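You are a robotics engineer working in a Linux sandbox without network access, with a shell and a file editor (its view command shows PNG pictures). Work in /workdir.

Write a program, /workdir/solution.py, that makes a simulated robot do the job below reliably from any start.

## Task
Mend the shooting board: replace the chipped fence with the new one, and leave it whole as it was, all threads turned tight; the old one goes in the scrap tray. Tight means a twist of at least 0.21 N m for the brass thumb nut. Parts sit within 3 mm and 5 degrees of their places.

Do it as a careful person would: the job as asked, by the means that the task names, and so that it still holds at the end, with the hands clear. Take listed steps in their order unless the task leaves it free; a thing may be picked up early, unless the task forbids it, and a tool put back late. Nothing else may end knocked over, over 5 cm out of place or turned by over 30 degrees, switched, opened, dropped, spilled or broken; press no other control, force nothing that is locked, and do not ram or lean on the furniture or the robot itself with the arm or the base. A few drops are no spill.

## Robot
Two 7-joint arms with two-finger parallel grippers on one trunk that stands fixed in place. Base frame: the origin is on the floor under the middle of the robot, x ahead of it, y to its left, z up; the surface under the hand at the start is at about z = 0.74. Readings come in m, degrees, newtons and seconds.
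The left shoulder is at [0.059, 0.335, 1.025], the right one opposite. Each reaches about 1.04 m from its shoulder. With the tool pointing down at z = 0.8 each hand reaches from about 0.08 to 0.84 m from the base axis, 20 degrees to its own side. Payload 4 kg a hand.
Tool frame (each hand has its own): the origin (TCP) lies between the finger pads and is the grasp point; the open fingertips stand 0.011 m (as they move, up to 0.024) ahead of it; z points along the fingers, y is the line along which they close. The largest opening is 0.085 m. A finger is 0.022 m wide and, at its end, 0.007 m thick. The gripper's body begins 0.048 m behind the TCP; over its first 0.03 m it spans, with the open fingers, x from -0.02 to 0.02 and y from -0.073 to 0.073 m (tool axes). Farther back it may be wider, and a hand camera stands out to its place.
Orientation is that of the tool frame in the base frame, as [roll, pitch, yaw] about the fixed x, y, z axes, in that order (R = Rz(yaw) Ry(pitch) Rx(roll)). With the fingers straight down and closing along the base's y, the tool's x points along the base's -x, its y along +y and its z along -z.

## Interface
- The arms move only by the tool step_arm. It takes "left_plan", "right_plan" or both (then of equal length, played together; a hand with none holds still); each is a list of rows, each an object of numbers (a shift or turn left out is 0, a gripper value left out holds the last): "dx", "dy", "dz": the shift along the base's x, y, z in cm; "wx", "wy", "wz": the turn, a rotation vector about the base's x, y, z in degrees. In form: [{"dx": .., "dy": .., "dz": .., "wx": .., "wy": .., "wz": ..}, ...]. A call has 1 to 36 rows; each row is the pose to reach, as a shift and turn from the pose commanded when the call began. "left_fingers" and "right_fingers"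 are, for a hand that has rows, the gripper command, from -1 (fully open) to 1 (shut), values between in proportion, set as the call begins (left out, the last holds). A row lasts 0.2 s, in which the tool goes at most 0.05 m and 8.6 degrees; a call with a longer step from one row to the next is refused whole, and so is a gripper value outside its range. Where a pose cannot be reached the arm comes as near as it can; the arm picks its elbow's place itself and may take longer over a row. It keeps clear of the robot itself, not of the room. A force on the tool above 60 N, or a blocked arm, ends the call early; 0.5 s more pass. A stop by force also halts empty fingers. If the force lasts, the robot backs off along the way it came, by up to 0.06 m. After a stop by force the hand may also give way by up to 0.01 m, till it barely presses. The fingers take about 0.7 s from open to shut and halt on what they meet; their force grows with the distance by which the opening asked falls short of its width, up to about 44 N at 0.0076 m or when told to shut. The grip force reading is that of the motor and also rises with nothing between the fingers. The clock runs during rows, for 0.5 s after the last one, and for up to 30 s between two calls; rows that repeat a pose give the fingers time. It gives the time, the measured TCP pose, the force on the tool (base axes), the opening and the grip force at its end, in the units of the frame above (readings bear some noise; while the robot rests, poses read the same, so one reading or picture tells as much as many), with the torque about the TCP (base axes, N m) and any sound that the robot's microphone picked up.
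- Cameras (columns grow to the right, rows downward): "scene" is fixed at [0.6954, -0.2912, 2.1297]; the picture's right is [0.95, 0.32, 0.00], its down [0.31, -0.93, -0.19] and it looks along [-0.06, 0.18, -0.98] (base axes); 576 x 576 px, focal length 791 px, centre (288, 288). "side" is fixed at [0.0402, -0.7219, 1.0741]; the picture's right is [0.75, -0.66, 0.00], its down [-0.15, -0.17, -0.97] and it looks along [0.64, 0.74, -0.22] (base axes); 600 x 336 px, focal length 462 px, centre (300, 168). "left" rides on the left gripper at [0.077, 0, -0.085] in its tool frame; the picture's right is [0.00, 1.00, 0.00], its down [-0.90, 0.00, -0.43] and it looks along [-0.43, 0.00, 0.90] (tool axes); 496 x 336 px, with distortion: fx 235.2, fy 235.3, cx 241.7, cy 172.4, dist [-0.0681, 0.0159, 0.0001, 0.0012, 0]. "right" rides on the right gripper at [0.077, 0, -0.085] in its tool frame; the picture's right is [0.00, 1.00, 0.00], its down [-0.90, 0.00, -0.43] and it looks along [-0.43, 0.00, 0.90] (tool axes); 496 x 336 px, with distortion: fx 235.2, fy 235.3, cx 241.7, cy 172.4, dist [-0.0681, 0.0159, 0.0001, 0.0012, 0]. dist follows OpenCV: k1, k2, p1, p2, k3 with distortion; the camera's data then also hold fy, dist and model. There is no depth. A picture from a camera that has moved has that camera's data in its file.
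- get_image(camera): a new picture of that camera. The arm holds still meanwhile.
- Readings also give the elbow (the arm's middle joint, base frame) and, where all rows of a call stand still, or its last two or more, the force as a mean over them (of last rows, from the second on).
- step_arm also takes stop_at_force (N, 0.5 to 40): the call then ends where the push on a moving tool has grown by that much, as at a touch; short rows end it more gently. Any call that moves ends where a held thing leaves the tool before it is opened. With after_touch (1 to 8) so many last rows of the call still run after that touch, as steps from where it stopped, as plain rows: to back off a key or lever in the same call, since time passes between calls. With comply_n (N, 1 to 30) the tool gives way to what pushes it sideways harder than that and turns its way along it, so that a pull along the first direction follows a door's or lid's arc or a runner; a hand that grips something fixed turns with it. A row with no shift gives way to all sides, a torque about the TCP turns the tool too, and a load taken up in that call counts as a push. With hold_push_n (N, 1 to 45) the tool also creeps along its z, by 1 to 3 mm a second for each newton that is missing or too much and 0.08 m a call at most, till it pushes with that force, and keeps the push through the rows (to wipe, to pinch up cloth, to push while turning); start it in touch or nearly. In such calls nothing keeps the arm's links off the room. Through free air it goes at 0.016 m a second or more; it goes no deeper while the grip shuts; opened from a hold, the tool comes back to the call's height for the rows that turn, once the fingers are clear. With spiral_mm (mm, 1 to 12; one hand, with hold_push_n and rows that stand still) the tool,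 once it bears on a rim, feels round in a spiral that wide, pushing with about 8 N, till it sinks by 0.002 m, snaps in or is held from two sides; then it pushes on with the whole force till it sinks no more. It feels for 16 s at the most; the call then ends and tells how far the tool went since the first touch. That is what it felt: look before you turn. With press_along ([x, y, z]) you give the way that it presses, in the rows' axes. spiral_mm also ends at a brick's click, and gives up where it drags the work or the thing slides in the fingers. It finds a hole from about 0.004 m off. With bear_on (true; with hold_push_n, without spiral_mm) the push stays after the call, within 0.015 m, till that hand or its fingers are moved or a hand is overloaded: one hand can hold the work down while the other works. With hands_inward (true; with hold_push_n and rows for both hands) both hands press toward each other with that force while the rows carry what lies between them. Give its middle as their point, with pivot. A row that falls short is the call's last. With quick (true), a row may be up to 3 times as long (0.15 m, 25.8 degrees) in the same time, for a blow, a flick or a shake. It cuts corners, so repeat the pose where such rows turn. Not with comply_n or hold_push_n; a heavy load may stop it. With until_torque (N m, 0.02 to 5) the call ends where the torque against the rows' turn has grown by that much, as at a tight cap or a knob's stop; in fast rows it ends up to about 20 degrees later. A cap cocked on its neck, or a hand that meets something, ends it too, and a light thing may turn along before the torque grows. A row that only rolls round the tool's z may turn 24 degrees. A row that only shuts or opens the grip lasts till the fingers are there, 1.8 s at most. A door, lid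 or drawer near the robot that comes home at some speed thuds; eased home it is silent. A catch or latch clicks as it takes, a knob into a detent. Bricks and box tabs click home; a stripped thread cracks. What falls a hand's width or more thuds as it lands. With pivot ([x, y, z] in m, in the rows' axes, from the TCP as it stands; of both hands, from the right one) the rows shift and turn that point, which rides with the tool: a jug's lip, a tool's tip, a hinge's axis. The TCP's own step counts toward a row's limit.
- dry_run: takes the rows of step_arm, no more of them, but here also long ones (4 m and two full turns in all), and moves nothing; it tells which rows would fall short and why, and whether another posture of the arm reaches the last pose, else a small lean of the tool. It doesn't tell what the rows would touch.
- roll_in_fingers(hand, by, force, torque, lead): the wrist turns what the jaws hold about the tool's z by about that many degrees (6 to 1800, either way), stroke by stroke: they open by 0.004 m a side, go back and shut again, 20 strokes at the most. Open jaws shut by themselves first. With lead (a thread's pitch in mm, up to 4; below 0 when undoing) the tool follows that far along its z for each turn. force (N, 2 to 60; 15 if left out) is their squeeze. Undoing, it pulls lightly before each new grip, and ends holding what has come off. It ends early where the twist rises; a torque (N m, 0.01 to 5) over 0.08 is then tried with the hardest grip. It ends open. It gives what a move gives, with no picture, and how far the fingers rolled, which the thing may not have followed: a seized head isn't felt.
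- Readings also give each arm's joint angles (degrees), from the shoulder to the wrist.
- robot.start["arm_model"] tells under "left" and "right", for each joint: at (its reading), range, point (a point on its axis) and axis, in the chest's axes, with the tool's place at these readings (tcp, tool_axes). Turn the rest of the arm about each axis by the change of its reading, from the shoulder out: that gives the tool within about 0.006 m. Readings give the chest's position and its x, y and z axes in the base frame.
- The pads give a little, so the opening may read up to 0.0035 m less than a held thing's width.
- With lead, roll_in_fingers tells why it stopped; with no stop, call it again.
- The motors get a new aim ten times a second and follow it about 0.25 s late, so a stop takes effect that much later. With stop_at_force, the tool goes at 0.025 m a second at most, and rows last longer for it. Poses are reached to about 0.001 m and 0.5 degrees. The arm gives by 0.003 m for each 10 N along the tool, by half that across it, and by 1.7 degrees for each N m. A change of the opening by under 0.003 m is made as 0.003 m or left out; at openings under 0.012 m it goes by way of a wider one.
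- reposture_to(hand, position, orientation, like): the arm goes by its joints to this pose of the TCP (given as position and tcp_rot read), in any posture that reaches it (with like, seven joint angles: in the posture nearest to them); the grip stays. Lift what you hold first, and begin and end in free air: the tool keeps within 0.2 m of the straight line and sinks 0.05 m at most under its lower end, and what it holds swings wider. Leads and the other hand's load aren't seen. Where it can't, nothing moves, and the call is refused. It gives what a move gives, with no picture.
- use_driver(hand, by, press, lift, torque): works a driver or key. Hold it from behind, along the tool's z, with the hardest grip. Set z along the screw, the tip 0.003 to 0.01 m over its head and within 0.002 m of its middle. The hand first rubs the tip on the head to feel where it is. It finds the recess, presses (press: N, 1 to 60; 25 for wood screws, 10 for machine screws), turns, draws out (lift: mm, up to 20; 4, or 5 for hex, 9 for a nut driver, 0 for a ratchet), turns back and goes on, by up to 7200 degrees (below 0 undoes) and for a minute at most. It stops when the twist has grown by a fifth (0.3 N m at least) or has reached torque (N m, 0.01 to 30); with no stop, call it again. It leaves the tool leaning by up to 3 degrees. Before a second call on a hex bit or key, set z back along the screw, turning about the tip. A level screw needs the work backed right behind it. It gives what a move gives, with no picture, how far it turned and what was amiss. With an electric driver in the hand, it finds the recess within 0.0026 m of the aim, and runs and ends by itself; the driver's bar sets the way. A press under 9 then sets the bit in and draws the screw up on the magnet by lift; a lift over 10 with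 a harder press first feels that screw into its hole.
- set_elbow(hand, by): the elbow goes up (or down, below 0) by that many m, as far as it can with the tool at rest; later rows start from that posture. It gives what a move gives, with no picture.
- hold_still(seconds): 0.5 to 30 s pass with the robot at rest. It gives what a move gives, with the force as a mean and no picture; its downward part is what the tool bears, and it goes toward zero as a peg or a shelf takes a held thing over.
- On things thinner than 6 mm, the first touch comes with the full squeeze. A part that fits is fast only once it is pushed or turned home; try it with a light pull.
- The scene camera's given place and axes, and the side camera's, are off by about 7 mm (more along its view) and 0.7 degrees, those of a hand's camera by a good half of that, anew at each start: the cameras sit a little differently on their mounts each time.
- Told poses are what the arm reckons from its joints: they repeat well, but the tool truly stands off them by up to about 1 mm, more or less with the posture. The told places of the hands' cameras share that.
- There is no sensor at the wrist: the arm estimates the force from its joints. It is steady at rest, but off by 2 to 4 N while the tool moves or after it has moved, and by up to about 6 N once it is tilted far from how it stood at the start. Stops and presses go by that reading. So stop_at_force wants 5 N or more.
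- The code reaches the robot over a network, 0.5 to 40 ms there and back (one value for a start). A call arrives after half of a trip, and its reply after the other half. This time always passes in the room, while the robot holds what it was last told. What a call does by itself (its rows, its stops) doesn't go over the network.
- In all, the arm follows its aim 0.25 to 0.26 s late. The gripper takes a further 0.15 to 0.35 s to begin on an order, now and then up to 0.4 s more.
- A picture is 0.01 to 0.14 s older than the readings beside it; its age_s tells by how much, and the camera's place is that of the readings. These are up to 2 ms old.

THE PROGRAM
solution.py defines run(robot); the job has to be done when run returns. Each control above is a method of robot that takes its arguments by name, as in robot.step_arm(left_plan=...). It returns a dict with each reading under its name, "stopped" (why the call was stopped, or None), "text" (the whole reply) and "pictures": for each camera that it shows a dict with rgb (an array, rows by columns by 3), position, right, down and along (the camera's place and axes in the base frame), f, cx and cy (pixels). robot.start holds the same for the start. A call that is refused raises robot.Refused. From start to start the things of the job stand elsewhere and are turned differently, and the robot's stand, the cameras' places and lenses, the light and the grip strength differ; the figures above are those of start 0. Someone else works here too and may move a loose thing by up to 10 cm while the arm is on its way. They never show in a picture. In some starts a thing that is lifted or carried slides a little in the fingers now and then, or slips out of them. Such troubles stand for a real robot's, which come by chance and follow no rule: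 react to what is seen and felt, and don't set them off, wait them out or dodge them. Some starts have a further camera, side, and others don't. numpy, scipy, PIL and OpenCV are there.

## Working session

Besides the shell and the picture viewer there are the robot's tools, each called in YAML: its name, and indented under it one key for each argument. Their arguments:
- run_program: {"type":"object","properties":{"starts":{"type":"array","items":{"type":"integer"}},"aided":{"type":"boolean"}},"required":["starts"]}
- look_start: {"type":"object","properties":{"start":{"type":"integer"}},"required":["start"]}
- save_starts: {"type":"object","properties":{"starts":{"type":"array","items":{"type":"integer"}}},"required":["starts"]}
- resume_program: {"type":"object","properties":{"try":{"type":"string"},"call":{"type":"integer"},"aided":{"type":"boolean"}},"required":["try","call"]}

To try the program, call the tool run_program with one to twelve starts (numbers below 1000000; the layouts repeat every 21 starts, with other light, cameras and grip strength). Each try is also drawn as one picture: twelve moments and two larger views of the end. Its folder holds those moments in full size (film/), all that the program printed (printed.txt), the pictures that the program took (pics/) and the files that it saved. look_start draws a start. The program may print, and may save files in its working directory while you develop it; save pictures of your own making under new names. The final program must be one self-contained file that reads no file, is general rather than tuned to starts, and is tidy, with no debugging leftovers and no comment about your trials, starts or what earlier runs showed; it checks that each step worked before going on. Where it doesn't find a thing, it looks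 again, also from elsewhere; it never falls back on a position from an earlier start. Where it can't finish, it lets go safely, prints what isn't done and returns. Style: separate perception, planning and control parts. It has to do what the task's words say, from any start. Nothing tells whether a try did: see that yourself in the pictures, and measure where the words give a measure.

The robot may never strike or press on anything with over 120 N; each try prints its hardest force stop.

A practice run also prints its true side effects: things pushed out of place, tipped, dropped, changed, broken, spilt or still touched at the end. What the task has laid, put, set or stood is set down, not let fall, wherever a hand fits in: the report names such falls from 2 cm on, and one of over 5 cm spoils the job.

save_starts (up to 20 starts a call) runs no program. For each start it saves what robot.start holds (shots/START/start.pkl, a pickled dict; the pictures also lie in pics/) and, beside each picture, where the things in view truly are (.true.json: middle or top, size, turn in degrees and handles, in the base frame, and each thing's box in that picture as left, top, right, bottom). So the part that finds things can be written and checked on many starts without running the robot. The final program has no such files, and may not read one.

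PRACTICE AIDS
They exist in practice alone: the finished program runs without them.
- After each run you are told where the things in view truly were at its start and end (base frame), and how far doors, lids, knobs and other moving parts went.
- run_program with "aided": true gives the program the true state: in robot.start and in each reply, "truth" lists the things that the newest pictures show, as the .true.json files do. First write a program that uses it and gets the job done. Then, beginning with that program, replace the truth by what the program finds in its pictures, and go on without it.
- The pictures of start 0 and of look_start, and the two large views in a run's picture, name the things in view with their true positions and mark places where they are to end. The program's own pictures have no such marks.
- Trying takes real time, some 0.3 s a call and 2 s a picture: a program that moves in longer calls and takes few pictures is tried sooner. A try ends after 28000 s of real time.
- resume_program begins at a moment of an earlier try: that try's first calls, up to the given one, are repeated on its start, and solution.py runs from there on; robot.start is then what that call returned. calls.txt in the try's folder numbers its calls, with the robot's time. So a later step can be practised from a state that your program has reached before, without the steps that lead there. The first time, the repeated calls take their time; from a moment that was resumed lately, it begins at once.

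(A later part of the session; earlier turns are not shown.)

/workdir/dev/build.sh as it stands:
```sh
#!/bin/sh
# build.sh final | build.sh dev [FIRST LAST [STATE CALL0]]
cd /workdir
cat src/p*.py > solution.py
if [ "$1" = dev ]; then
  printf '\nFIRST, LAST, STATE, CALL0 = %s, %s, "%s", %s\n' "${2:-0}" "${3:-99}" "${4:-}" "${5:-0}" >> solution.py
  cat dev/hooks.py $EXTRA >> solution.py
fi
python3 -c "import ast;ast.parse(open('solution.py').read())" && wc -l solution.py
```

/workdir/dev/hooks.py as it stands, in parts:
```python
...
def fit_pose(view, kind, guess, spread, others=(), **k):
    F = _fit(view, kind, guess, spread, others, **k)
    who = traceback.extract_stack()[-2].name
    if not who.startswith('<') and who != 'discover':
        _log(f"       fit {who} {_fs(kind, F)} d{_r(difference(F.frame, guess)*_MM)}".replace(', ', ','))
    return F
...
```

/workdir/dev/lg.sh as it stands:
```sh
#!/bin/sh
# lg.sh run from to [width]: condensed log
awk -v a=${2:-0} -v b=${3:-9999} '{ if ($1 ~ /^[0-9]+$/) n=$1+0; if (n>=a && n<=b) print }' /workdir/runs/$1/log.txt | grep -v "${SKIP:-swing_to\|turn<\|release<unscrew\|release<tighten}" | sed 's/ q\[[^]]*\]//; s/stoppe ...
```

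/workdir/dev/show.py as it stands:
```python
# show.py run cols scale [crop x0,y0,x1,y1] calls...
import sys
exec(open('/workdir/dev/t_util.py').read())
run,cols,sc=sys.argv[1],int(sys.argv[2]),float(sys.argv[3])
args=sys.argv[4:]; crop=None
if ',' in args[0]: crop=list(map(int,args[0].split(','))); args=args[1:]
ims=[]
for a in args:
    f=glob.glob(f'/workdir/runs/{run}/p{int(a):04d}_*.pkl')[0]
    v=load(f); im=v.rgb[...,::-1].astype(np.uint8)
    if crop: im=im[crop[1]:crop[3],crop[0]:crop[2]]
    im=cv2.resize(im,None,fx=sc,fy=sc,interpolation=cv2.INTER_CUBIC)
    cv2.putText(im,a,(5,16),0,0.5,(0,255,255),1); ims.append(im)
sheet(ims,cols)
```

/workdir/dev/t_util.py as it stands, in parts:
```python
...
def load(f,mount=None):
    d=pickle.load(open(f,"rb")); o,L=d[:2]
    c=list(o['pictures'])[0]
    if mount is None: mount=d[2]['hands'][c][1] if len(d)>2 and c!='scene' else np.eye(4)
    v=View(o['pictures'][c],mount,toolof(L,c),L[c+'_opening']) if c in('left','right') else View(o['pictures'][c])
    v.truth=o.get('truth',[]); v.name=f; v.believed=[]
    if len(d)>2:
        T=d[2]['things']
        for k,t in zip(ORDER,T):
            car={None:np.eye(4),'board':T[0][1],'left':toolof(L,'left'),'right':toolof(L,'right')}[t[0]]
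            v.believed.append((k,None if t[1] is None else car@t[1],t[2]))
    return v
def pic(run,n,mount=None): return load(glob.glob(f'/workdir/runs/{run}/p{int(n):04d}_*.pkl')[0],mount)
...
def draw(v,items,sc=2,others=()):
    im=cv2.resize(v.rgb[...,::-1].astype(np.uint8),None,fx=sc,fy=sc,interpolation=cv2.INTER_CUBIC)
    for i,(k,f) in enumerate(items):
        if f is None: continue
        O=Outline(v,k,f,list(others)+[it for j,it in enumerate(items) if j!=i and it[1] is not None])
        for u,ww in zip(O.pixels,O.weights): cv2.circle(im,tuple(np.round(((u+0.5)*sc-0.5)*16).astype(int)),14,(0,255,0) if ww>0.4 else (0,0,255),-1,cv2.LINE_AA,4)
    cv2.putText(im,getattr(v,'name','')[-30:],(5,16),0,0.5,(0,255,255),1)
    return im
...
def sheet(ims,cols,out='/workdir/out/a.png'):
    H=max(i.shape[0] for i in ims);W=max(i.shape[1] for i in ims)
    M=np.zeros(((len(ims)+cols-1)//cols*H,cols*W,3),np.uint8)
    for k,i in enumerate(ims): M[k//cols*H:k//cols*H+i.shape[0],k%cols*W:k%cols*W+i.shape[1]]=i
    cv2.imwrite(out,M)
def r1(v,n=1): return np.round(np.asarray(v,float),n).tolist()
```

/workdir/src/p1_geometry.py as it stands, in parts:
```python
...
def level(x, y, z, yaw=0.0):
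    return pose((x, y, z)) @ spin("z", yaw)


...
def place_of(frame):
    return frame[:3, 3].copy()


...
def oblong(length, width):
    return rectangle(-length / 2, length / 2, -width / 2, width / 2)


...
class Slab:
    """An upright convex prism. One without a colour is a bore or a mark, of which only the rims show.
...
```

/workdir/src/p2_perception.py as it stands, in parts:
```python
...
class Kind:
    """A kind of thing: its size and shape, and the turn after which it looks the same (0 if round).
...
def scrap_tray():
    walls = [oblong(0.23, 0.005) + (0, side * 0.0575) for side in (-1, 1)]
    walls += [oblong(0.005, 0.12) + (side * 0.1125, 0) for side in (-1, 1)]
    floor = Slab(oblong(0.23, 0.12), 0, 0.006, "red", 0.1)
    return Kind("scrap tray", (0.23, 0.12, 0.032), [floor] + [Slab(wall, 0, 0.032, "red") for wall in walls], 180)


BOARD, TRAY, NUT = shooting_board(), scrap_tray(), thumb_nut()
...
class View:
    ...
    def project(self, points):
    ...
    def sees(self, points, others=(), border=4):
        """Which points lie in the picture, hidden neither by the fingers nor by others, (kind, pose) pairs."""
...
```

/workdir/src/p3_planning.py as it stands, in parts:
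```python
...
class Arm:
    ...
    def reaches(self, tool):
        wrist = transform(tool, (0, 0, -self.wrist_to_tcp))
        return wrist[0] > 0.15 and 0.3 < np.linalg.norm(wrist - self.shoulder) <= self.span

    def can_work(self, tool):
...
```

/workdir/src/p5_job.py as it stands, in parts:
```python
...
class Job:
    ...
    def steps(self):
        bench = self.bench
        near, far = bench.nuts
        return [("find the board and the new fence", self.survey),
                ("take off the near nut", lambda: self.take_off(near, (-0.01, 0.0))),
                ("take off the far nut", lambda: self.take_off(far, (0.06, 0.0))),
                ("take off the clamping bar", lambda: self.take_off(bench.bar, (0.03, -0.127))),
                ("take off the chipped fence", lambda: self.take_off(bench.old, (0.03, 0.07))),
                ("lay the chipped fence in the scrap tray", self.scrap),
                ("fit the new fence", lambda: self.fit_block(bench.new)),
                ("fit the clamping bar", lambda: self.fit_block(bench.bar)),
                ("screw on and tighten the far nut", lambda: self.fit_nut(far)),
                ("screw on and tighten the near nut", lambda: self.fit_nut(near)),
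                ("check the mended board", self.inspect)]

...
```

View /workdir/out/a.png

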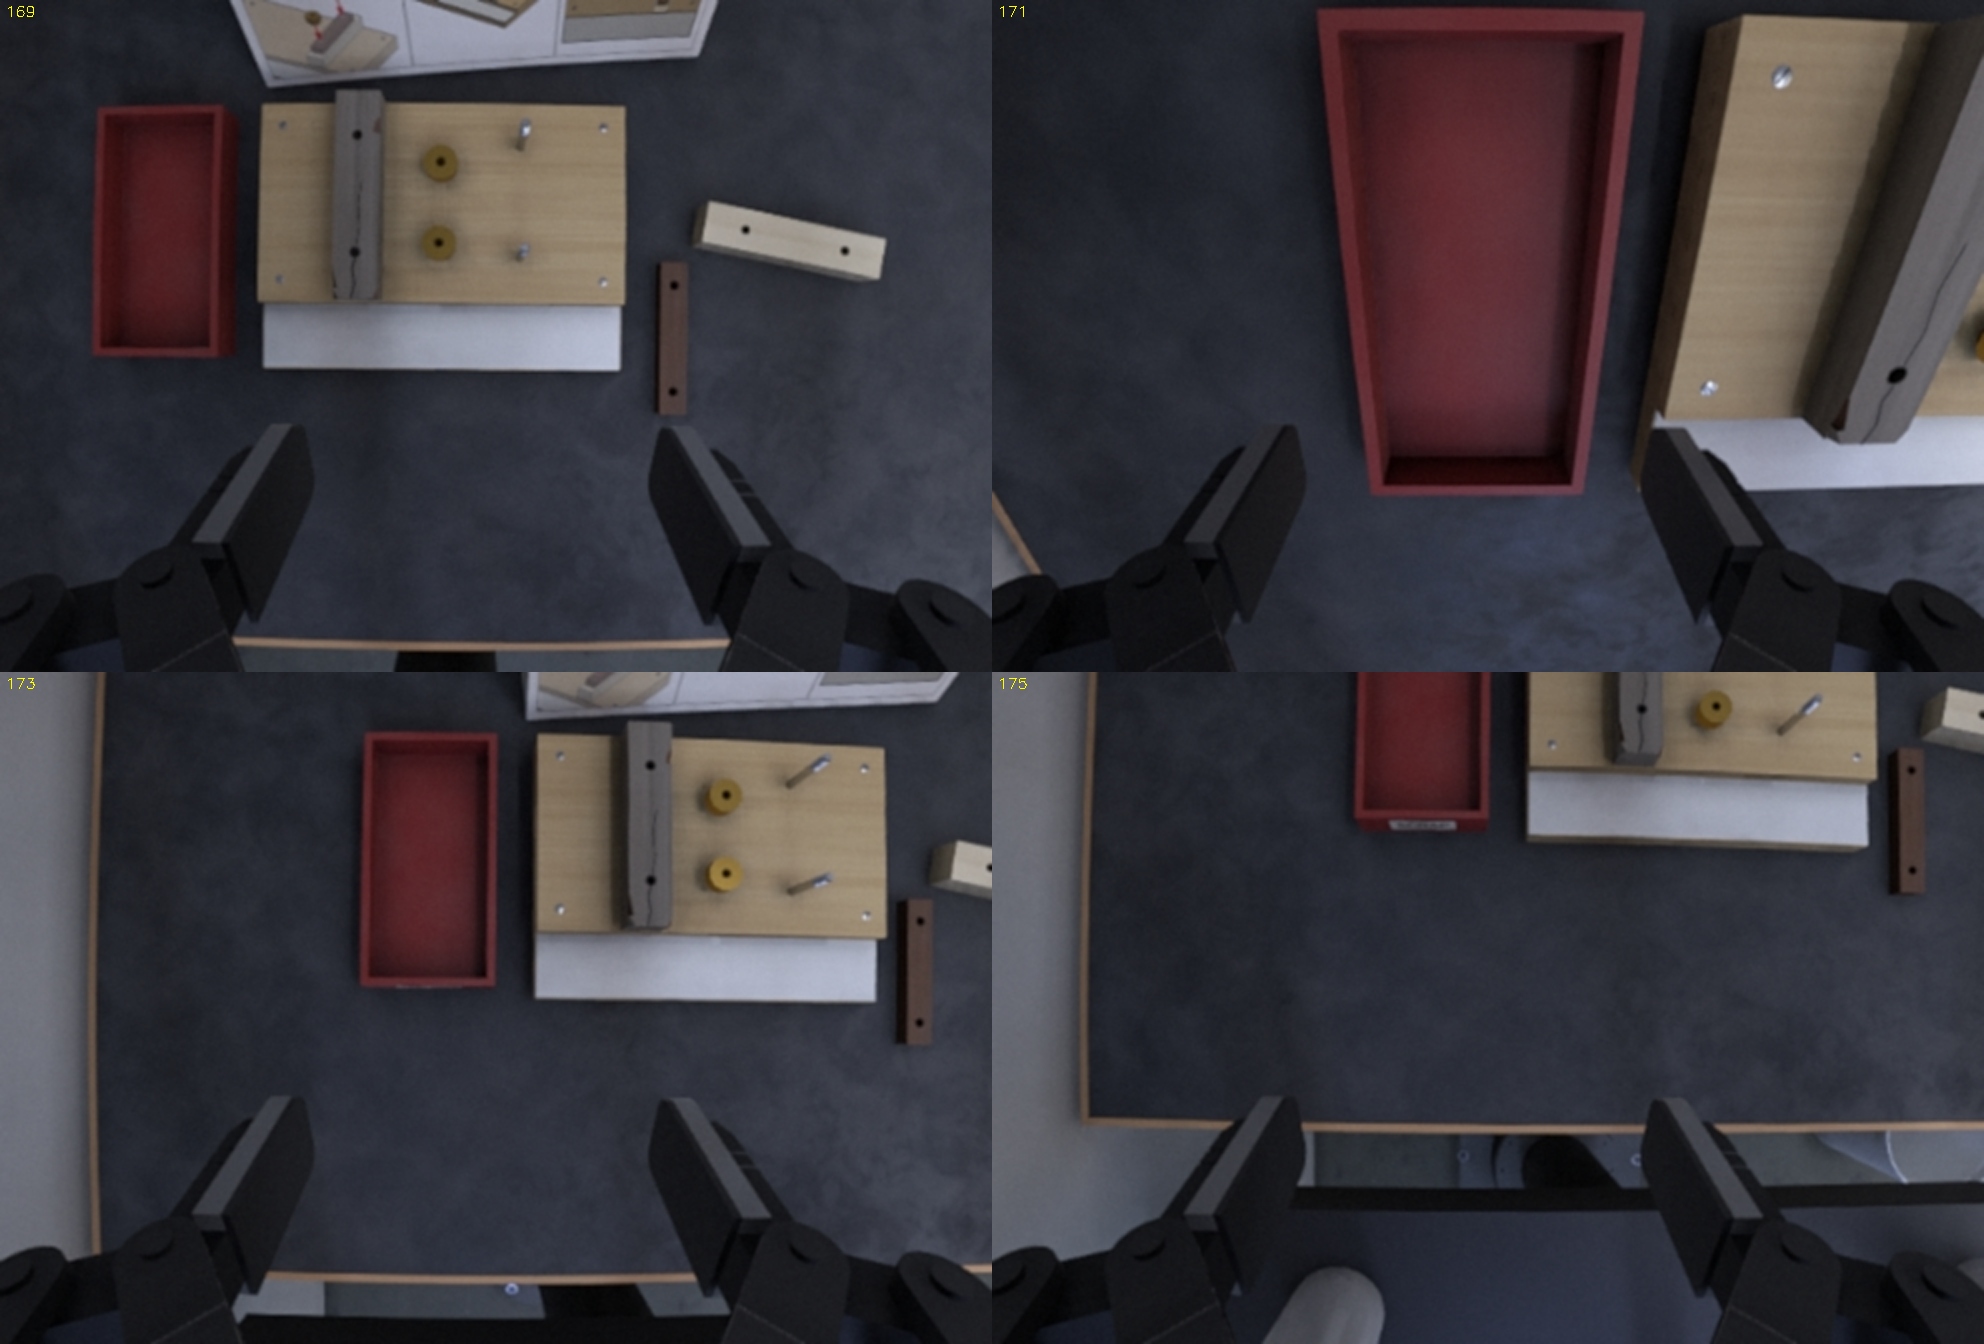

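```bash
cd /workdir && cat > dev/t8.py <<'EOF'
exec(open('dev/t_util.py').read())
v=pic('013_start0',171)
print([t for t in v.truth if 'tray' in t['name']])
F=fit_pose(v,TRAY,level(.645,.247,.74),(0.004,0.004,0.003,.5,.5,2))
print(F.support,r1(place_of(F.frame)*1e3))
a=draw(v,[(TRAY,level(.6432,.2465,.74,-0.5))],3)
b=draw(v,[(TRAY,F.frame)],3)
sheet([a[:800,400:1050],b[:800,400:1050]],2)
EOF
python3 dev/t8.py
```

```text
[{'name': 'scrap tray', 'top': [0.645, 0.247, 0.746], 'size': [0.106, 0.216], 'yaw': -90.0}, {'name': 'scrap tray', 'centre': [0.645, 0.247, 0.756], 'size': [0.12, 0.23, 0.032], 'yaw': -90.0, 'tilt': 0, 'foot_top_z': [0.74, 0.772]}]
0.5056179775280899 [642.0, 246.5, 739.5]
```

View /workdir/out/a.png

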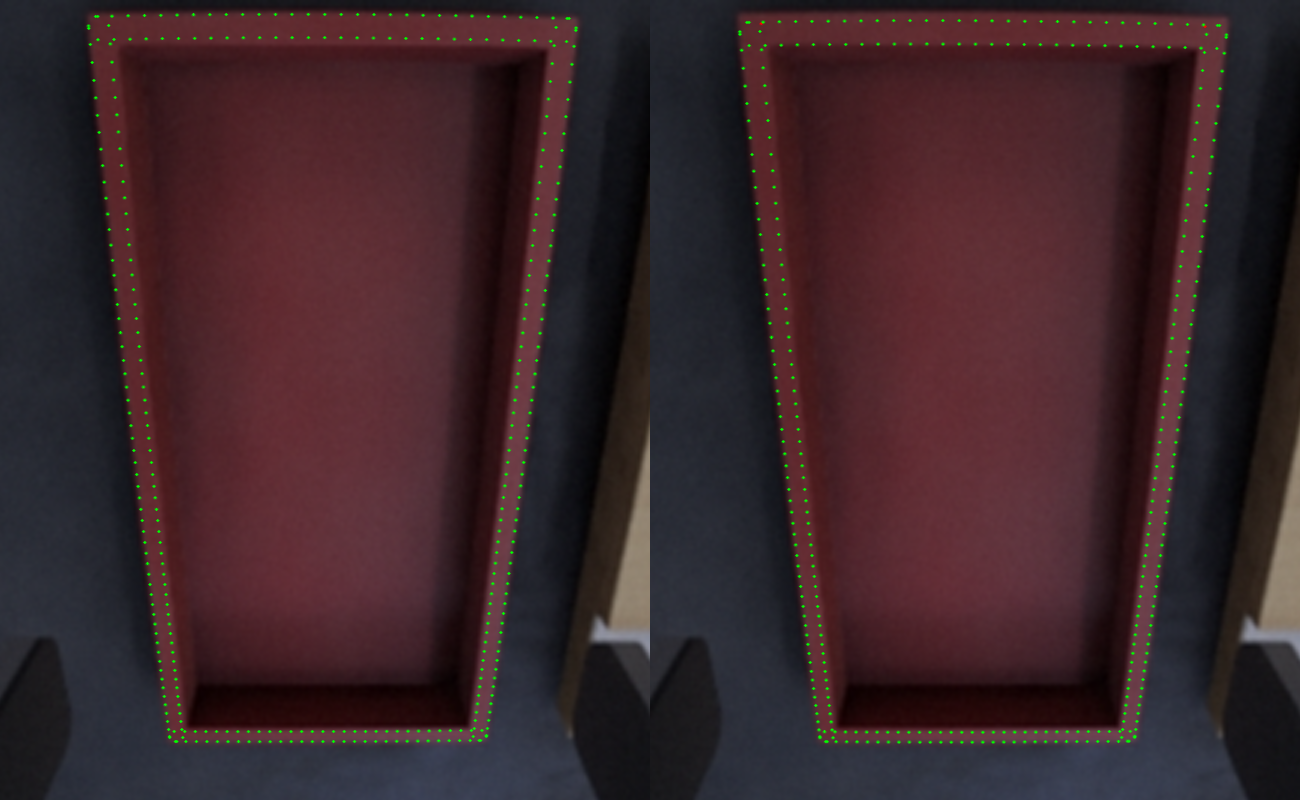

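```bash
cd /workdir && cat > dev/t8.py <<'EOF'
exec(open('dev/t_util.py').read())
def tray(w,L=.23,W=.12):
    walls = [oblong(L, w) + (0, side * (W-w)/2) for side in (-1, 1)]
    walls += [oblong(w, W-2*w) + (side * (L-w)/2, 0) for side in (-1, 1)]
    floor = Slab(oblong(L,W), 0, 0.006, "red", 0.1)
    return Kind("scrap tray", (L,W, 0.032), [floor] + [Slab(wall, 0, 0.032, "red") for wall in walls], 180)
for w in (.005,.0055,.006,.0065,.007):
  out=[]
  for n in (169,171,173,183,195):
    v=pic('013_start0',n)
    F=fit_pose(v,tray(w),level(.645,.247,.74),(0.004,0.004,0.003,.5,.5,2))
    out.append((round(F.support,2),r1(place_of(F.frame)*1e3)))
  print(w,out)
EOF
python3 dev/t8.py
```

```text
0.005 [(np.float64(0.77), [645.6, 249.0, 739.8]), (np.float64(0.51), [642.0, 246.5, 739.5]), (np.float64(0.76), [644.4, 247.4, 737.5]), (np.float64(0.5), [642.1, 246.6, 739.7]), (np.float64(0.51), [643.3, 247.0, 740.3])]
0.0055 [(np.float64(0.93), [645.5, 249.0, 739.7]), (np.float64(0.62), [642.4, 246.5, 739.6]), (np.float64(0.9), [644.6, 247.3, 736.7]), (np.float64(0.6), [642.6, 246.6, 739.7]), (np.float64(0.61), [643.8, 247.0, 740.4])]
0.006 [(np.float64(0.95), [645.6, 249.0, 739.4]), (np.float64(0.9), [643.2, 246.5, 739.8]), (np.float64(0.96), [644.2, 247.2, 737.1]), (np.float64(0.84), [643.0, 246.7, 739.8]), (np.float64(0.91), [644.2, 247.0, 740.4])]
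0.0065 [(np.float64(0.95), [645.6, 248.7, 739.9]), (np.float64(0.95), [643.3, 246.4, 740.1]), (np.float64(0.95), [643.7, 247.1, 738.5]), (np.float64(0.94), [643.3, 246.6, 740.1]), (np.float64(0.95), [644.5, 246.9, 740.8])]
0.007 [(np.float64(0.95), [645.6, 248.4, 740.5]), (np.float64(0.95), [643.5, 246.4, 740.5]), (np.float64(0.92), [643.1, 246.9, 739.9]), (np.float64(0.94), [643.8, 246.5, 740.7]), (np.float64(0.95), [645.0, 246.9, 741.3])]
```

```bash
cd /workdir && python3 - <<'EOF'
import re
p='src/p2_perception.py'; s=open(p).read()
s=s.replace("""    walls = [oblong(0.23, 0.005) + (0, side * 0.0575) for side in (-1, 1)]
    walls += [oblong(0.005, 0.12) + (side * 0.1125, 0) for side in (-1, 1)]
""","""    walls = [oblong(0.23, 0.007) + (0, side * 0.0565) for side in (-1, 1)]
    walls += [oblong(0.007, 0.106) + (side * 0.1115, 0) for side in (-1, 1)]
""")
open(p,'w').write(s)
p='src/p3_planning.py'; s=open(p).read()
s=s.replace("""        return wrist[0] > 0.15 and 0.3 < np.linalg.norm(wrist - self.shoulder) <= self.span
""","""        across = max(0.0, 0.15 - wrist[1] * np.sign(self.shoulder[1]))    # the trunk is in the way there
        return wrist[0] > 0.15 + min(0.8 * across, 0.2) and 0.3 < np.linalg.norm(wrist - self.shoulder) <= self.span
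""")
open(p,'w').write(s)
p='src/p5_job.py'; s=open(p).read()
s=s.replace("(0.03, -0.127)","(0.03, -0.136)")
open(p,'w').write(s)
EOF
ls runs/013_start0/state*; dev/build.sh dev 5 99 /workdir/runs/013_start0/state0160.pkl 160
```

```text
runs/013_start0/state0000.pkl
runs/013_start0/state0011.pkl
runs/013_start0/state0062.pkl
runs/013_start0/state0136.pkl
runs/013_start0/state0148.pkl
runs/013_start0/state0160.pkl
runs/013_start0/state0178.pkl
runs/013_start0/state0190.pkl
runs/013_start0/state0202.pkl
runs/013_start0/state0214.pkl
runs/013_start0/state0226.pkl
runs/013_start0/state0238.pkl
runs/013_start0/state0250.pkl
runs/013_start0/state0262.pkl
runs/013_start0/state0263.pkl
1646 solution.py
```

resume_program:
  try: "013_start0"
  call: 160
  aided: true

```text
start 0: the program ran to its end; ended at 592 s after 141 calls; force stops 0; side effects: scrap tray was pushed out of place; picture: runs/014_start0/film.png
truly, at the start (base frame, m): new fence middle [0.644, -0.346, 0.752], turned -10.0 degrees; clamping bar middle [0.67, -0.085, 0.803], turned -90.0 degrees; brass thumb nut middle [0.62, -0.085, 0.818], turned -90.0 degrees; brass thumb nut middle [0.72, -0.085, 0.818], turned -90.0 degrees; chipped fence middle [0.67, -0.085, 0.784], turned -90.0 degrees; scrap tray top [0.645, 0.247, 0.746], turned -90.0 degrees; scrap tray middle [0.645, 0.247, 0.756], turned -90.0 degrees; shooting board middle [0.64, -0.015, 0.781], turned -90.0 degrees
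truly, at the end (base frame, m): new fence middle [0.644, -0.346, 0.752], turned -10.0 degrees; clamping bar middle [0.55, -0.233, 0.747], turned -90.0 degrees; brass thumb nut middle [0.63, -0.014, 0.78], turned 45.0 degrees; brass thumb nut middle [0.7, -0.015, 0.78], turned 72.0 degrees; chipped fence middle [0.386, -0.044, 0.758], turned -90.0 degrees; scrap tray top [0.374, -0.023, 0.746], turned -98.0 degrees
Trouble: the left hand did not get to where it was sent.
Trouble: the left hand did not get to where it was sent.
Trouble: the left hand did not get to where it was sent.
Trouble: the chipped fence left the fingers.
Trouble: the left hand did not get to where it was sent.
Trouble: the left hand did not get to where it was sent.
Trouble: the chipped fence did not come to rest where it should.
Trouble: the chipped fence did not come to rest where it should.
Trouble: the chipped fence did not come to rest where it should.
Trouble: the chipped fence did not come to rest where it should.
Not done: lay the chipped fence in the scrap tray; fit the new fence; fit the clamping bar; screw on and tighten the far nut; screw on and tighten the near nut; check the mended board.
sim 592.0 calls 301 real 793
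```

```bash
cd /workdir && sed -i 's#; s/ tray\\\[\[^ \]\*//##' dev/lg.sh && cat dev/lg.sh | tail -1 && dev/lg.sh 014_start0 0 200 330 | sed 's/new\[[^ ]* bar[^ ]* nut[^ ]* nut[^ ]*//' | head -70
```

```text
awk -v a=${2:-0} -v b=${3:-9999} '{ if ($1 ~ /^[0-9]+$/) n=$1+0; if (n>=a && n<=b) print }' /workdir/runs/$1/log.txt | grep -v "${SKIP:-swing_to\|turn<\|release<unscrew\|release<tighten}" | sed 's/ q\[[^]]*\]//; s/stopped in row \([0-9]*\) ([a-z]* hand): /STOP\1 /; s/; the commanded.*//; s/shooting //; s/thumb //' | cut -c1-${4:-200}
==== lay the chipped fence in the scrap tray at call 160 t=384 real=565
 161 389s r travel<park<scrap n17 p[419.8,-449.4,1036.5] h0 e[-0.2,0.6,0.5,0.0,-0.2,0.1] F[-0.7,0.4,0.0] Tz-0.15 o85.3/0  
 162 393s l travel<calibrate<scrap n18 p[666.4,82.0,890.4] h231 e[-0.4,-0.4,-0.6,-0.1,0.5,0.2] F[-0.1,2.0,0.1] Tz0.08 o85.3/0  
 163 PIC left  chi[670,56,784]/-90/0 board[640,-15,781]/-90/0 tray[645,247,756]/-90/0
 164 396s l travel<calibrate<scrap n14 p[553.7,60.2,891.2] h-29 e[-0.3,-0.3,0.2,-0.3,-0.1,0.2] F[0.2,1.5,0.0] Tz-0.24 o85.3/0  
 165 PIC left  chi[670,56,784]/-90/0 board[640,-15,781]/-90/0 tray[645,247,756]/-90/0
 166 400s l travel<calibrate<scrap n14 p[595.0,-46.9,891.0] h71 e[-0.1,-0.1,0.0,0.0,-0.2,0.0] F[1.3,1.1,-2.3] Tz0.02 o85.3/0  
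 167 PIC left  chi[670,56,784]/-90/0 board[640,-15,781]/-90/0 tray[645,247,756]/-90/0
       mount [-0.34, 1.0, 1.85, -0.36, 0.12, 0.05] [638.1, -15.6, 740.0] -0.51 misfit 1.4
       mount [-0.45, 0.91, 1.89, -0.38, 0.13, 0.06] [638.1, -15.7, 740.0] -0.52 misfit 1.3
 168 404s l travel<_overviews<search n13 p[512.9,-50.2,1084.6] h-0 e[-0.3,-0.2,0.1,-0.4,-0.3,-0.1] F[0.1,1.1,1.1] Tz-0.1 o85.3/0  
 169 PIC left  chi[670,56,784]/-90/0 board[640,-15,781]/-90/0
       discover scrap tray s0.95 c0.99/0.00 m[645.6,248.5,756.4] y179.5 t0 0.5s
 170 408s l travel<find<scrap n11 p[645.3,248.6,891.9] h-0 e[-0.3,0.1,-0.1,-0.1,0.0,0.2] F[-1.1,0.4,-0.4] Tz0.01 o85.3/0  
 171 PIC left  chi[670,56,784]/-90/0 tray[645,247,756]/-90/0 board[640,-15,781]/-90/0
       fit see_lying scrap tray s0.95 c0.81/0.00 m[643.7,246.4,756.8] y179.5 t0 d[-2.0,-2.1,0.8,0.0,0.2,-0.0]
 172 410s l travel<find<pick n6 p[668.5,53.9,855.2] h-0 e[0.1,-0.3,-0.0,0.0,-0.0,0.3] F[1.9,2.2,0.4] Tz-0.29 o64.4/0  
 173 PIC left  chi[670,56,784]/-90/0 board[640,-15,781]/-90/0 tray[645,247,756]/-90/0
       fit see_lying chipped fence s0.93 c0.99/0.01 m[668.7,55.6,784.7] y-0.6 t0 d[0.2,1.3,0.5,-0.0,0.2,-0.0]
 174 411s l travel<reach_down<take n2 p[667.7,55.2,835.8] h-0 e[-0.6,-0.4,-0.1,-0.1,0.0,0.3] F[1.3,2.1,-2.4] Tz-0.02 o56.3/0  
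 175 414s l move<reach_down<take n9 p[667.9,55.4,797.9] h-0 e[-0.4,-0.2,0.0,-0.1,0.0,0.3] F[2.0,1.8,0.2] Tz0.08 o56.3/0  
 176 416s l set_fingers<grip<take n1 p[668.0,55.3,798.3] h-0 e[-0.3,-0.3,0.4,-0.1,0.0,0.3] F[1.0,1.4,0.0] Tz-0.18 o38.0/43  
 177 417s l move<lift<take n4 p[668.0,55.6,812.6] h-0 e[0.0,0.3,0.3,-0.1,0.0,0.3] F[0.2,3.0,-3.9] Tz-0.24 o38.0/44  
 178 PIC left  chi[670,56,799]/-90/0 board[640,-15,781]/-90/0 tray[645,247,756]/-90/0
       fit see_load chipped fence s0.90 c0.00/0.90 m[668.6,56.3,799.2] y-0.7 t0 d[0.2,0.7,0.9,-0.0,0.3,-0.0]
 179 420s l travel<scrap<wrapped n11 p[642.6,246.9,810.6] h0 e[-0.5,0.5,0.3,-0.2,-0.3,0.3] F[0.4,0.6,-2.2] Tz-0.26 o38.0/44  
 180 PIC left  chi[645,248,796]/-90/0 tray[645,247,756]/-90/0 board[640,-15,781]/-90/0
       fit see_load chipped fence s0.93 c0.89/0.04 m[643.5,247.5,796.9] y-0.3 t0 d[0.5,0.6,0.6,0.0,0.3,-0.0]
       fit see_lying scrap tray s0.00 c0.90/0.00 m[643.4,246.5,756.4] y179.4 t0 d[0.0,0.1,0.4,-0.2,0.0,-0.0]
       discover scrap tray s0.16 c0.91/0.05 m[747.4,245.6,756.2] y-0.5 t1 0.4s
 181 427s l travel<_overviews<search n33 p[473.3,200.2,1085.1] h-0 e[0.1,0.2,0.6,-0.1,-0.1,-0.0] F[0.4,2.4,-1.3] Tz-0.41 o38.0/44  
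 182 PIC left  chi[481,201,1073]/-90/25 tray[507,215,756]/-90/0 board[640,-15,781]/-90/0
       discover scrap tray none 0.4s
 183 432s l travel<_overviews<search n36 p[388.1,200.1,814.4] h-0 e[64.9,0.1,-270.1,-0.3,0.0,-0.1] F[-0.1,1.3,-1.4] Tz-0.19 o38.0/44  
!!!! Trouble('the left hand did not get to where it was sent')
 184 435s l travel<set_down<lay_aside n8 p[387.1,200.2,779.7] h0 e[-0.1,0.7,0.0,0.1,-0.3,0.2] F[-0.5,1.6,-0.3] Tz0.06 o38.0/44  
 185 436s l move<set_down<lay_aside n9 p[387.1,199.9,772.5] h-0 e[-0.1,0.4,-0.0,0.0,0.0,0.1] F[1.0,0.6,-0.4] Tz-0.12 o38.0/44  STOP5 the force on the tool changed by as much as was asked
 186 438s l set_fingers<release<set_down n1 p[387.1,199.8,772.6] h-0 e[-0.1,0.3,0.1,0.0,0.0,-0.0] F[0.2,0.6,0.6] Tz-0.11 o49.3/0  
 187 439s l move<back_off<set_down n5 p[387.3,199.8,827.7] h-0 e[0.5,0.2,0.2,0.0,0.0,-0.0] F[-0.6,1.9,-0.8] Tz-0.17 o49.3/0  
 188 PIC left  chi[390,200,758]/-90/0 tray[409,215,756]/-90/0 board[640,-15,781]/-90/0
       fit see_lying chipped fence s0.93 c1.00/0.00 m[387.8,200.6,758.5] y-0.5 t0 d[-0.3,0.5,6.5,0.0,0.2,0.0]
==== lay the chipped fence in the scrap tray at call 188 t=439 real=629
 189 440s r travel<park<scrap n2 p[420.1,-449.2,1036.2] h0 e[0.1,0.8,0.2,0.0,-0.1,0.1] F[-0.6,1.0,0.1] Tz-0.08 o85.3/0  
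 190 443s l travel<_overviews<search n11 p[473.2,200.0,1085.1] h0 e[-0.0,0.0,0.6,0.0,-0.2,0.2] F[-0.2,1.5,0.1] Tz-0.3 o85.3/0  
 191 PIC left  chi[390,200,758]/-90/0 tray[409,215,756]/-90/0 board[640,-15,781]/-90/0
       discover scrap tray s0.97 c0.80/0.00 m[405.9,217.5,754.9] y-0.5 t0 0.4s
 192 445s l travel<find<scrap n7 p[405.8,217.6,891.6] h-0 e[-0.1,0.1,-0.4,0.3,-0.1,0.2] F[1.6,1.5,-0.8] Tz-0.07 o85.3/0  
 193 PIC left  chi[390,200,758]/-90/0 tray[409,215,756]/-90/0 board[640,-15,781]/-90/0
       fit see_lying scrap tray s0.95 c0.83/0.00 m[406.9,215.0,756.6] y-0.6 t0 d[0.8,-2.5,0.6,0.0,0.3,-0.0]
 194 446s l travel<find<pick n3 p[387.6,200.3,829.5] h-0 e[-0.2,-0.3,-0.0,0.3,-0.1,0.2] F[1.3,1.6,0.3] Tz0.03 o64.1/0  
 195 PIC left  chi[390,200,758]/-90/0 tray[409,215,756]/-90/0 board[640,-15,781]/-90/0
       fit see_lying chipped fence s0.93 c1.00/0.00 m[387.7,200.4,758.7] y-0.5 t0 d[-0.1,-0.2,0.1,0.0,0.3,0.0]
 196 448s l set_fingers<drag<set_right n1 p[387.7,200.4,829.7] h-0 e[-0.1,-0.2,0.2,0.2,-0.1,0.2] F[1.2,1.7,0.4] Tz0.03 o0.0/36  
 197 449s l travel<drag<set_right n2 p[387.2,200.6,813.8] h-0 e[-0.2,0.2,-0.4,0.2,-0.1,0.2] F[0.1,0.6,1.2] Tz0.04 o0.0/36  
 198 453s l move<drag<set_right n14 p[387.7,200.9,793.4] h-0 e[0.3,0.5,0.0,0.2,-0.1,0.2] F[-0.6,2.3,0.7] Tz0.11 o0.0/36  STOP14 the force on the tool changed by as much as was asked
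 199 454s l move<drag<set_right n2 p[387.8,200.6,793.4] h-0 e[0.4,0.2,2.0,0.2,-0.1,0.2] F[-1.2,2.5,4.8] Tz0.1 o0.0/34  
 200 456s l move<drag<set_right n12 p[427.0,205.3,793.3] h-0 e[-0.1,-0.4,1.9,0.1,-0.0,0.2] F[-2.1,-0.2,5.6] Tz-0.34 o0.0/34  
```

```bash
cd /workdir && python3 dev/show.py 014_start0 2 1.6 178 180 182 188
```

```text
(no output)
```

View /workdir/out/a.png

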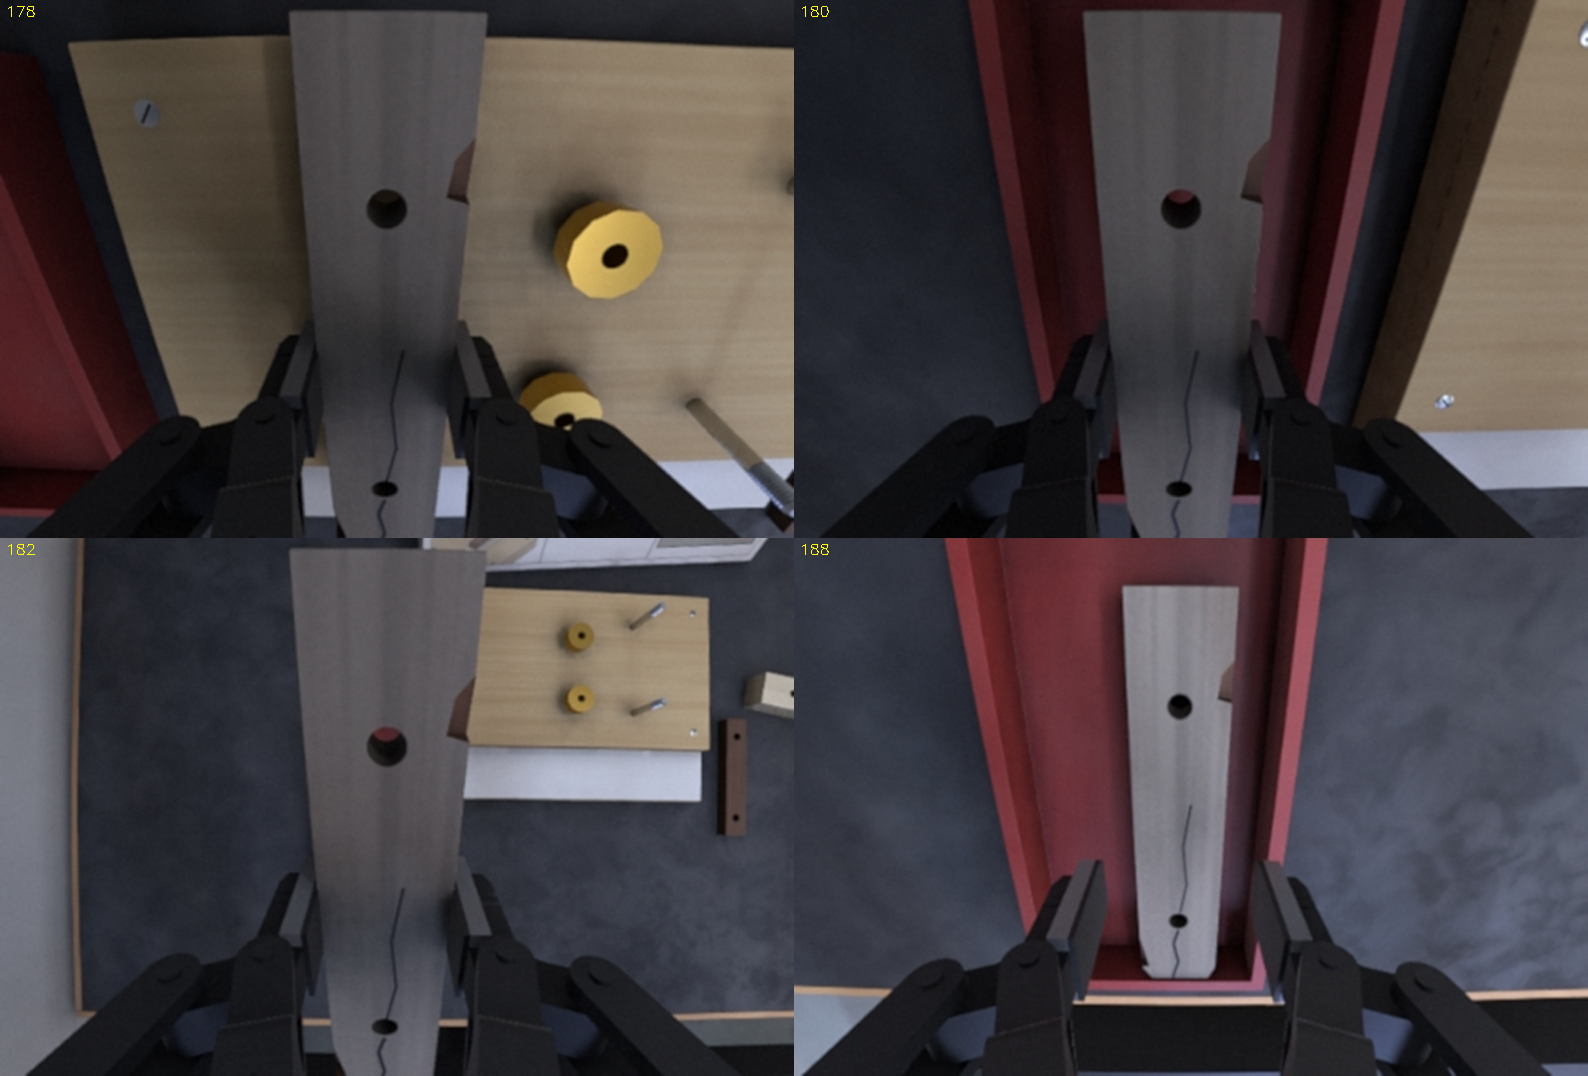

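```bash
cd /workdir && cat > dev/t9.py <<'EOF'
exec(open('dev/t_util.py').read())
for run in sys.argv[1:]:
  for f in sorted(glob.glob(f'runs/{run}/p0*.pkl'))[:24]:
    v=load(f)
    smooth = cv2.GaussianBlur(v.rgb, (0, 0), 1.0) + 4
    tones = np.log(np.dstack([smooth.mean(axis=2), smooth[..., 0] / smooth[..., 1], smooth[..., 1] / smooth[..., 2]]))
    dim = tones[(tones[..., 0] > np.log(35)) & (tones[..., 0] < np.log(110))]
    warmth = dim[:, 1] + dim[:, 2]
    ref=np.median(dim[warmth < np.percentile(warmth, 15) + 0.1], axis=0)
    # geometric
    g=np.stack(np.meshgrid(np.arange(.3,.8,.004),np.arange(-.5,.45,.004),[.74],indexing='ij'),-1).reshape(-1,3)
    oth=[(k,fr) for k,fr,l in v.believed if fr is not None and not l] if v.believed[0][1] is not None else []
    s=v.sees(g,oth); c,r=np.rint(v.project(g[s])).astype(int).T
    geo=np.median(tones[r,c],axis=0) if s.sum()>10 else [0,0,0]
    fing=np.median(tones[310:330,:][tones[310:330,:,0]<np.log(40)],axis=0)
    print(f[-20:],r1([np.exp(ref[0]),ref[1],ref[2]],2),s.sum(),r1([np.exp(geo[0]),geo[1],geo[2]],2),r1([np.exp(fing[0]),fing[1],fing[2]],2))
EOF
python3 dev/t9.py 013_start0 014_start0 2>&1 | head -40
```

```text
Traceback (most recent call last):
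  File "/workdir/dev/t9.py", line 4, in <module>
    v=load(f)
  File "<string>", line 16, in load
ValueError: matmul: Input operand 0 does not have enough dimensions (has 0, gufunc core with signature (n?,k),(k,m?)->(n?,m?) requires 1)
```

```bash
cd /workdir && sed -i 's/None if t\[1\] is None else car@t\[1\]/None if t[1] is None or car is None else car@t[1]/' dev/t_util.py && python3 dev/t9.py 013_start0 014_start0 2>&1 | head -48
```

```text
art0/p0003_right.pkl [59.86, -0.04, -0.14] 25694 [62.55, -0.02, -0.12] [29.21, -0.02, -0.1]
art0/p0005_right.pkl [55.22, -0.04, -0.16] 5752 [49.6, -0.04, -0.15] [29.93, 0.02, -0.05]
art0/p0007_right.pkl [59.01, -0.04, -0.14] 7900 [61.19, -0.04, -0.14] [23.5, 0.03, -0.07]
art0/p0009_right.pkl [62.24, -0.03, -0.13] 4658 [62.43, -0.03, -0.12] [23.09, -0.01, -0.13]
art0/p0011_right.pkl [55.63, -0.04, -0.14] 19832 [54.25, -0.03, -0.13] [27.0, -0.02, -0.11]
art0/p0013_right.pkl [56.68, -0.04, -0.14] 5829 [56.97, -0.04, -0.15] [24.15, 0.02, -0.07]
art0/p0057_right.pkl [58.51, -0.03, -0.13] 3630 [60.1, -0.03, -0.14] [24.64, 0.03, -0.04]
art0/p0062_right.pkl [54.91, -0.04, -0.15] 2338 [54.91, -0.04, -0.16] [24.29, 0.03, -0.06]
art0/p0064_right.pkl [64.2, -0.03, -0.12] 3193 [65.6, -0.03, -0.11] [29.4, -0.01, -0.08]
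art0/p0131_right.pkl [62.29, -0.03, -0.12] 2000 [63.16, -0.02, -0.11] [29.12, 0.0, -0.08]
art0/p0136_right.pkl [51.0, -0.03, -0.12] 1725 [42.25, -0.01, -0.11] [25.53, 0.01, -0.08]
art0/p0138_right.pkl [64.09, -0.03, -0.13] 4492 [65.53, -0.03, -0.13] [27.59, 0.0, -0.09]
art0/p0143_right.pkl [62.98, -0.03, -0.12] 3124 [65.22, -0.03, -0.12] [26.56, 0.0, -0.08]
art0/p0148_right.pkl [62.64, -0.03, -0.14] 3658 [63.74, -0.03, -0.14] [24.59, 0.01, -0.07]
art0/p0150_right.pkl [56.87, -0.03, -0.13] 3062 [57.61, -0.03, -0.13] [24.45, -0.0, -0.09]
art0/p0155_right.pkl [59.22, -0.03, -0.12] 2340 [60.44, -0.03, -0.12] [26.19, 0.01, -0.09]
art0/p0160_right.pkl [46.88, -0.02, -0.12] 2670 [42.3, 0.77, -0.09] [25.91, 0.01, -0.09]
tart0/p0163_left.pkl [45.88, -0.06, -0.18] 4665 [45.06, -0.02, -0.16] [29.8, -0.04, -0.16]
tart0/p0165_left.pkl [57.84, -0.06, -0.18] 7773 [54.73, -0.06, -0.18] [25.31, 0.01, -0.08]
tart0/p0167_left.pkl [52.04, -0.05, -0.17] 5050 [54.3, -0.05, -0.17] [20.05, -0.0, -0.11]
tart0/p0169_left.pkl [54.74, -0.05, -0.16] 18309 [52.06, -0.05, -0.16] [26.8, -0.03, -0.13]
tart0/p0171_left.pkl [47.24, -0.06, -0.18] 5575 [59.22, -0.07, -0.19] [22.11, -0.01, -0.13]
tart0/p0173_left.pkl [53.05, -0.06, -0.17] 15308 [54.84, -0.05, -0.16] [24.16, -0.03, -0.12]
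tart0/p0175_left.pkl [52.01, -0.06, -0.17] 14107 [52.07, -0.05, -0.17] [27.51, -0.03, -0.13]
tart0/p0163_left.pkl [51.0, -0.06, -0.17] 4601 [51.08, -0.02, -0.15] [31.6, -0.02, -0.14]
tart0/p0165_left.pkl [57.34, -0.06, -0.18] 7747 [54.29, -0.06, -0.18] [25.15, 0.0, -0.08]
tart0/p0167_left.pkl [56.97, -0.05, -0.17] 5106 [59.42, -0.05, -0.16] [22.37, -0.0, -0.11]
tart0/p0169_left.pkl [59.35, -0.05, -0.16] 18282 [56.96, -0.05, -0.16] [29.39, -0.03, -0.13]
tart0/p0171_left.pkl [51.32, -0.06, -0.17] 5647 [64.32, -0.07, -0.19] [24.42, -0.01, -0.12]
tart0/p0173_left.pkl [51.75, -0.05, -0.17] 1496 [51.9, -0.06, -0.19] [27.21, -0.0, -0.11]
tart0/p0178_left.pkl [74.42, 0.03, -0.03] 207 [26.51, -0.04, -0.17] [24.38, 0.01, -0.09]
tart0/p0180_left.pkl [43.03, -0.06, -0.18] 1381 [39.01, -0.06, -0.18] [19.37, 0.0, -0.13]
tart0/p0182_left.pkl [51.59, -0.05, -0.16] 9665 [59.38, -0.05, -0.16] [29.82, -0.03, -0.12]
tart0/p0188_left.pkl [79.46, -0.05, -0.17] 4041 [75.34, -0.05, -0.16] [29.05, 0.01, -0.1]
tart0/p0191_left.pkl [51.85, -0.05, -0.16] 14771 [53.83, -0.05, -0.16] [25.09, -0.03, -0.12]
tart0/p0193_left.pkl [68.77, -0.06, -0.17] 4892 [71.1, -0.05, -0.17] [29.91, -0.0, -0.11]
tart0/p0195_left.pkl [81.63, -0.05, -0.17] 2927 [83.99, -0.05, -0.17] [31.16, 0.01, -0.1]
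tart0/p0203_left.pkl [71.69, -0.05, -0.17] 3189 [75.15, -0.05, -0.17] [28.17, 0.01, -0.1]
tart0/p0208_left.pkl [67.94, -0.05, -0.17] 3100 [70.44, -0.05, -0.17] [29.97, 0.01, -0.1]
tart0/p0210_left.pkl [68.1, -0.06, -0.17] 2910 [69.33, -0.05, -0.17] [30.17, 0.01, -0.1]
tart0/p0216_left.pkl [74.77, -0.05, -0.17] 4114 [69.67, -0.05, -0.17] [30.39, 0.01, -0.11]
tart0/p0219_left.pkl [55.09, -0.06, -0.17] 13537 [54.85, -0.05, -0.16] [30.78, -0.03, -0.12]
tart0/p0221_left.pkl [75.46, -0.06, -0.17] 4436 [77.16, -0.05, -0.16] [30.92, -0.01, -0.12]
tart0/p0223_left.pkl [75.72, -0.05, -0.17] 2793 [77.12, -0.05, -0.17] [28.71, 0.01, -0.11]
tart0/p0228_left.pkl [74.48, -0.05, -0.17] 1807 [75.61, -0.05, -0.17] [29.07, 0.01, -0.11]
tart0/p0230_left.pkl [67.7, -0.05, -0.17] 2545 [69.6, -0.05, -0.17] [28.51, 0.01, -0.1]
tart0/p0236_left.pkl [74.97, -0.05, -0.17] 4263 [72.91, -0.05, -0.16] [29.27, 0.01, -0.11]
tart0/p0239_left.pkl [54.51, -0.06, -0.17] 13424 [54.3, -0.05, -0.16] [30.3, -0.03, -0.12]
```

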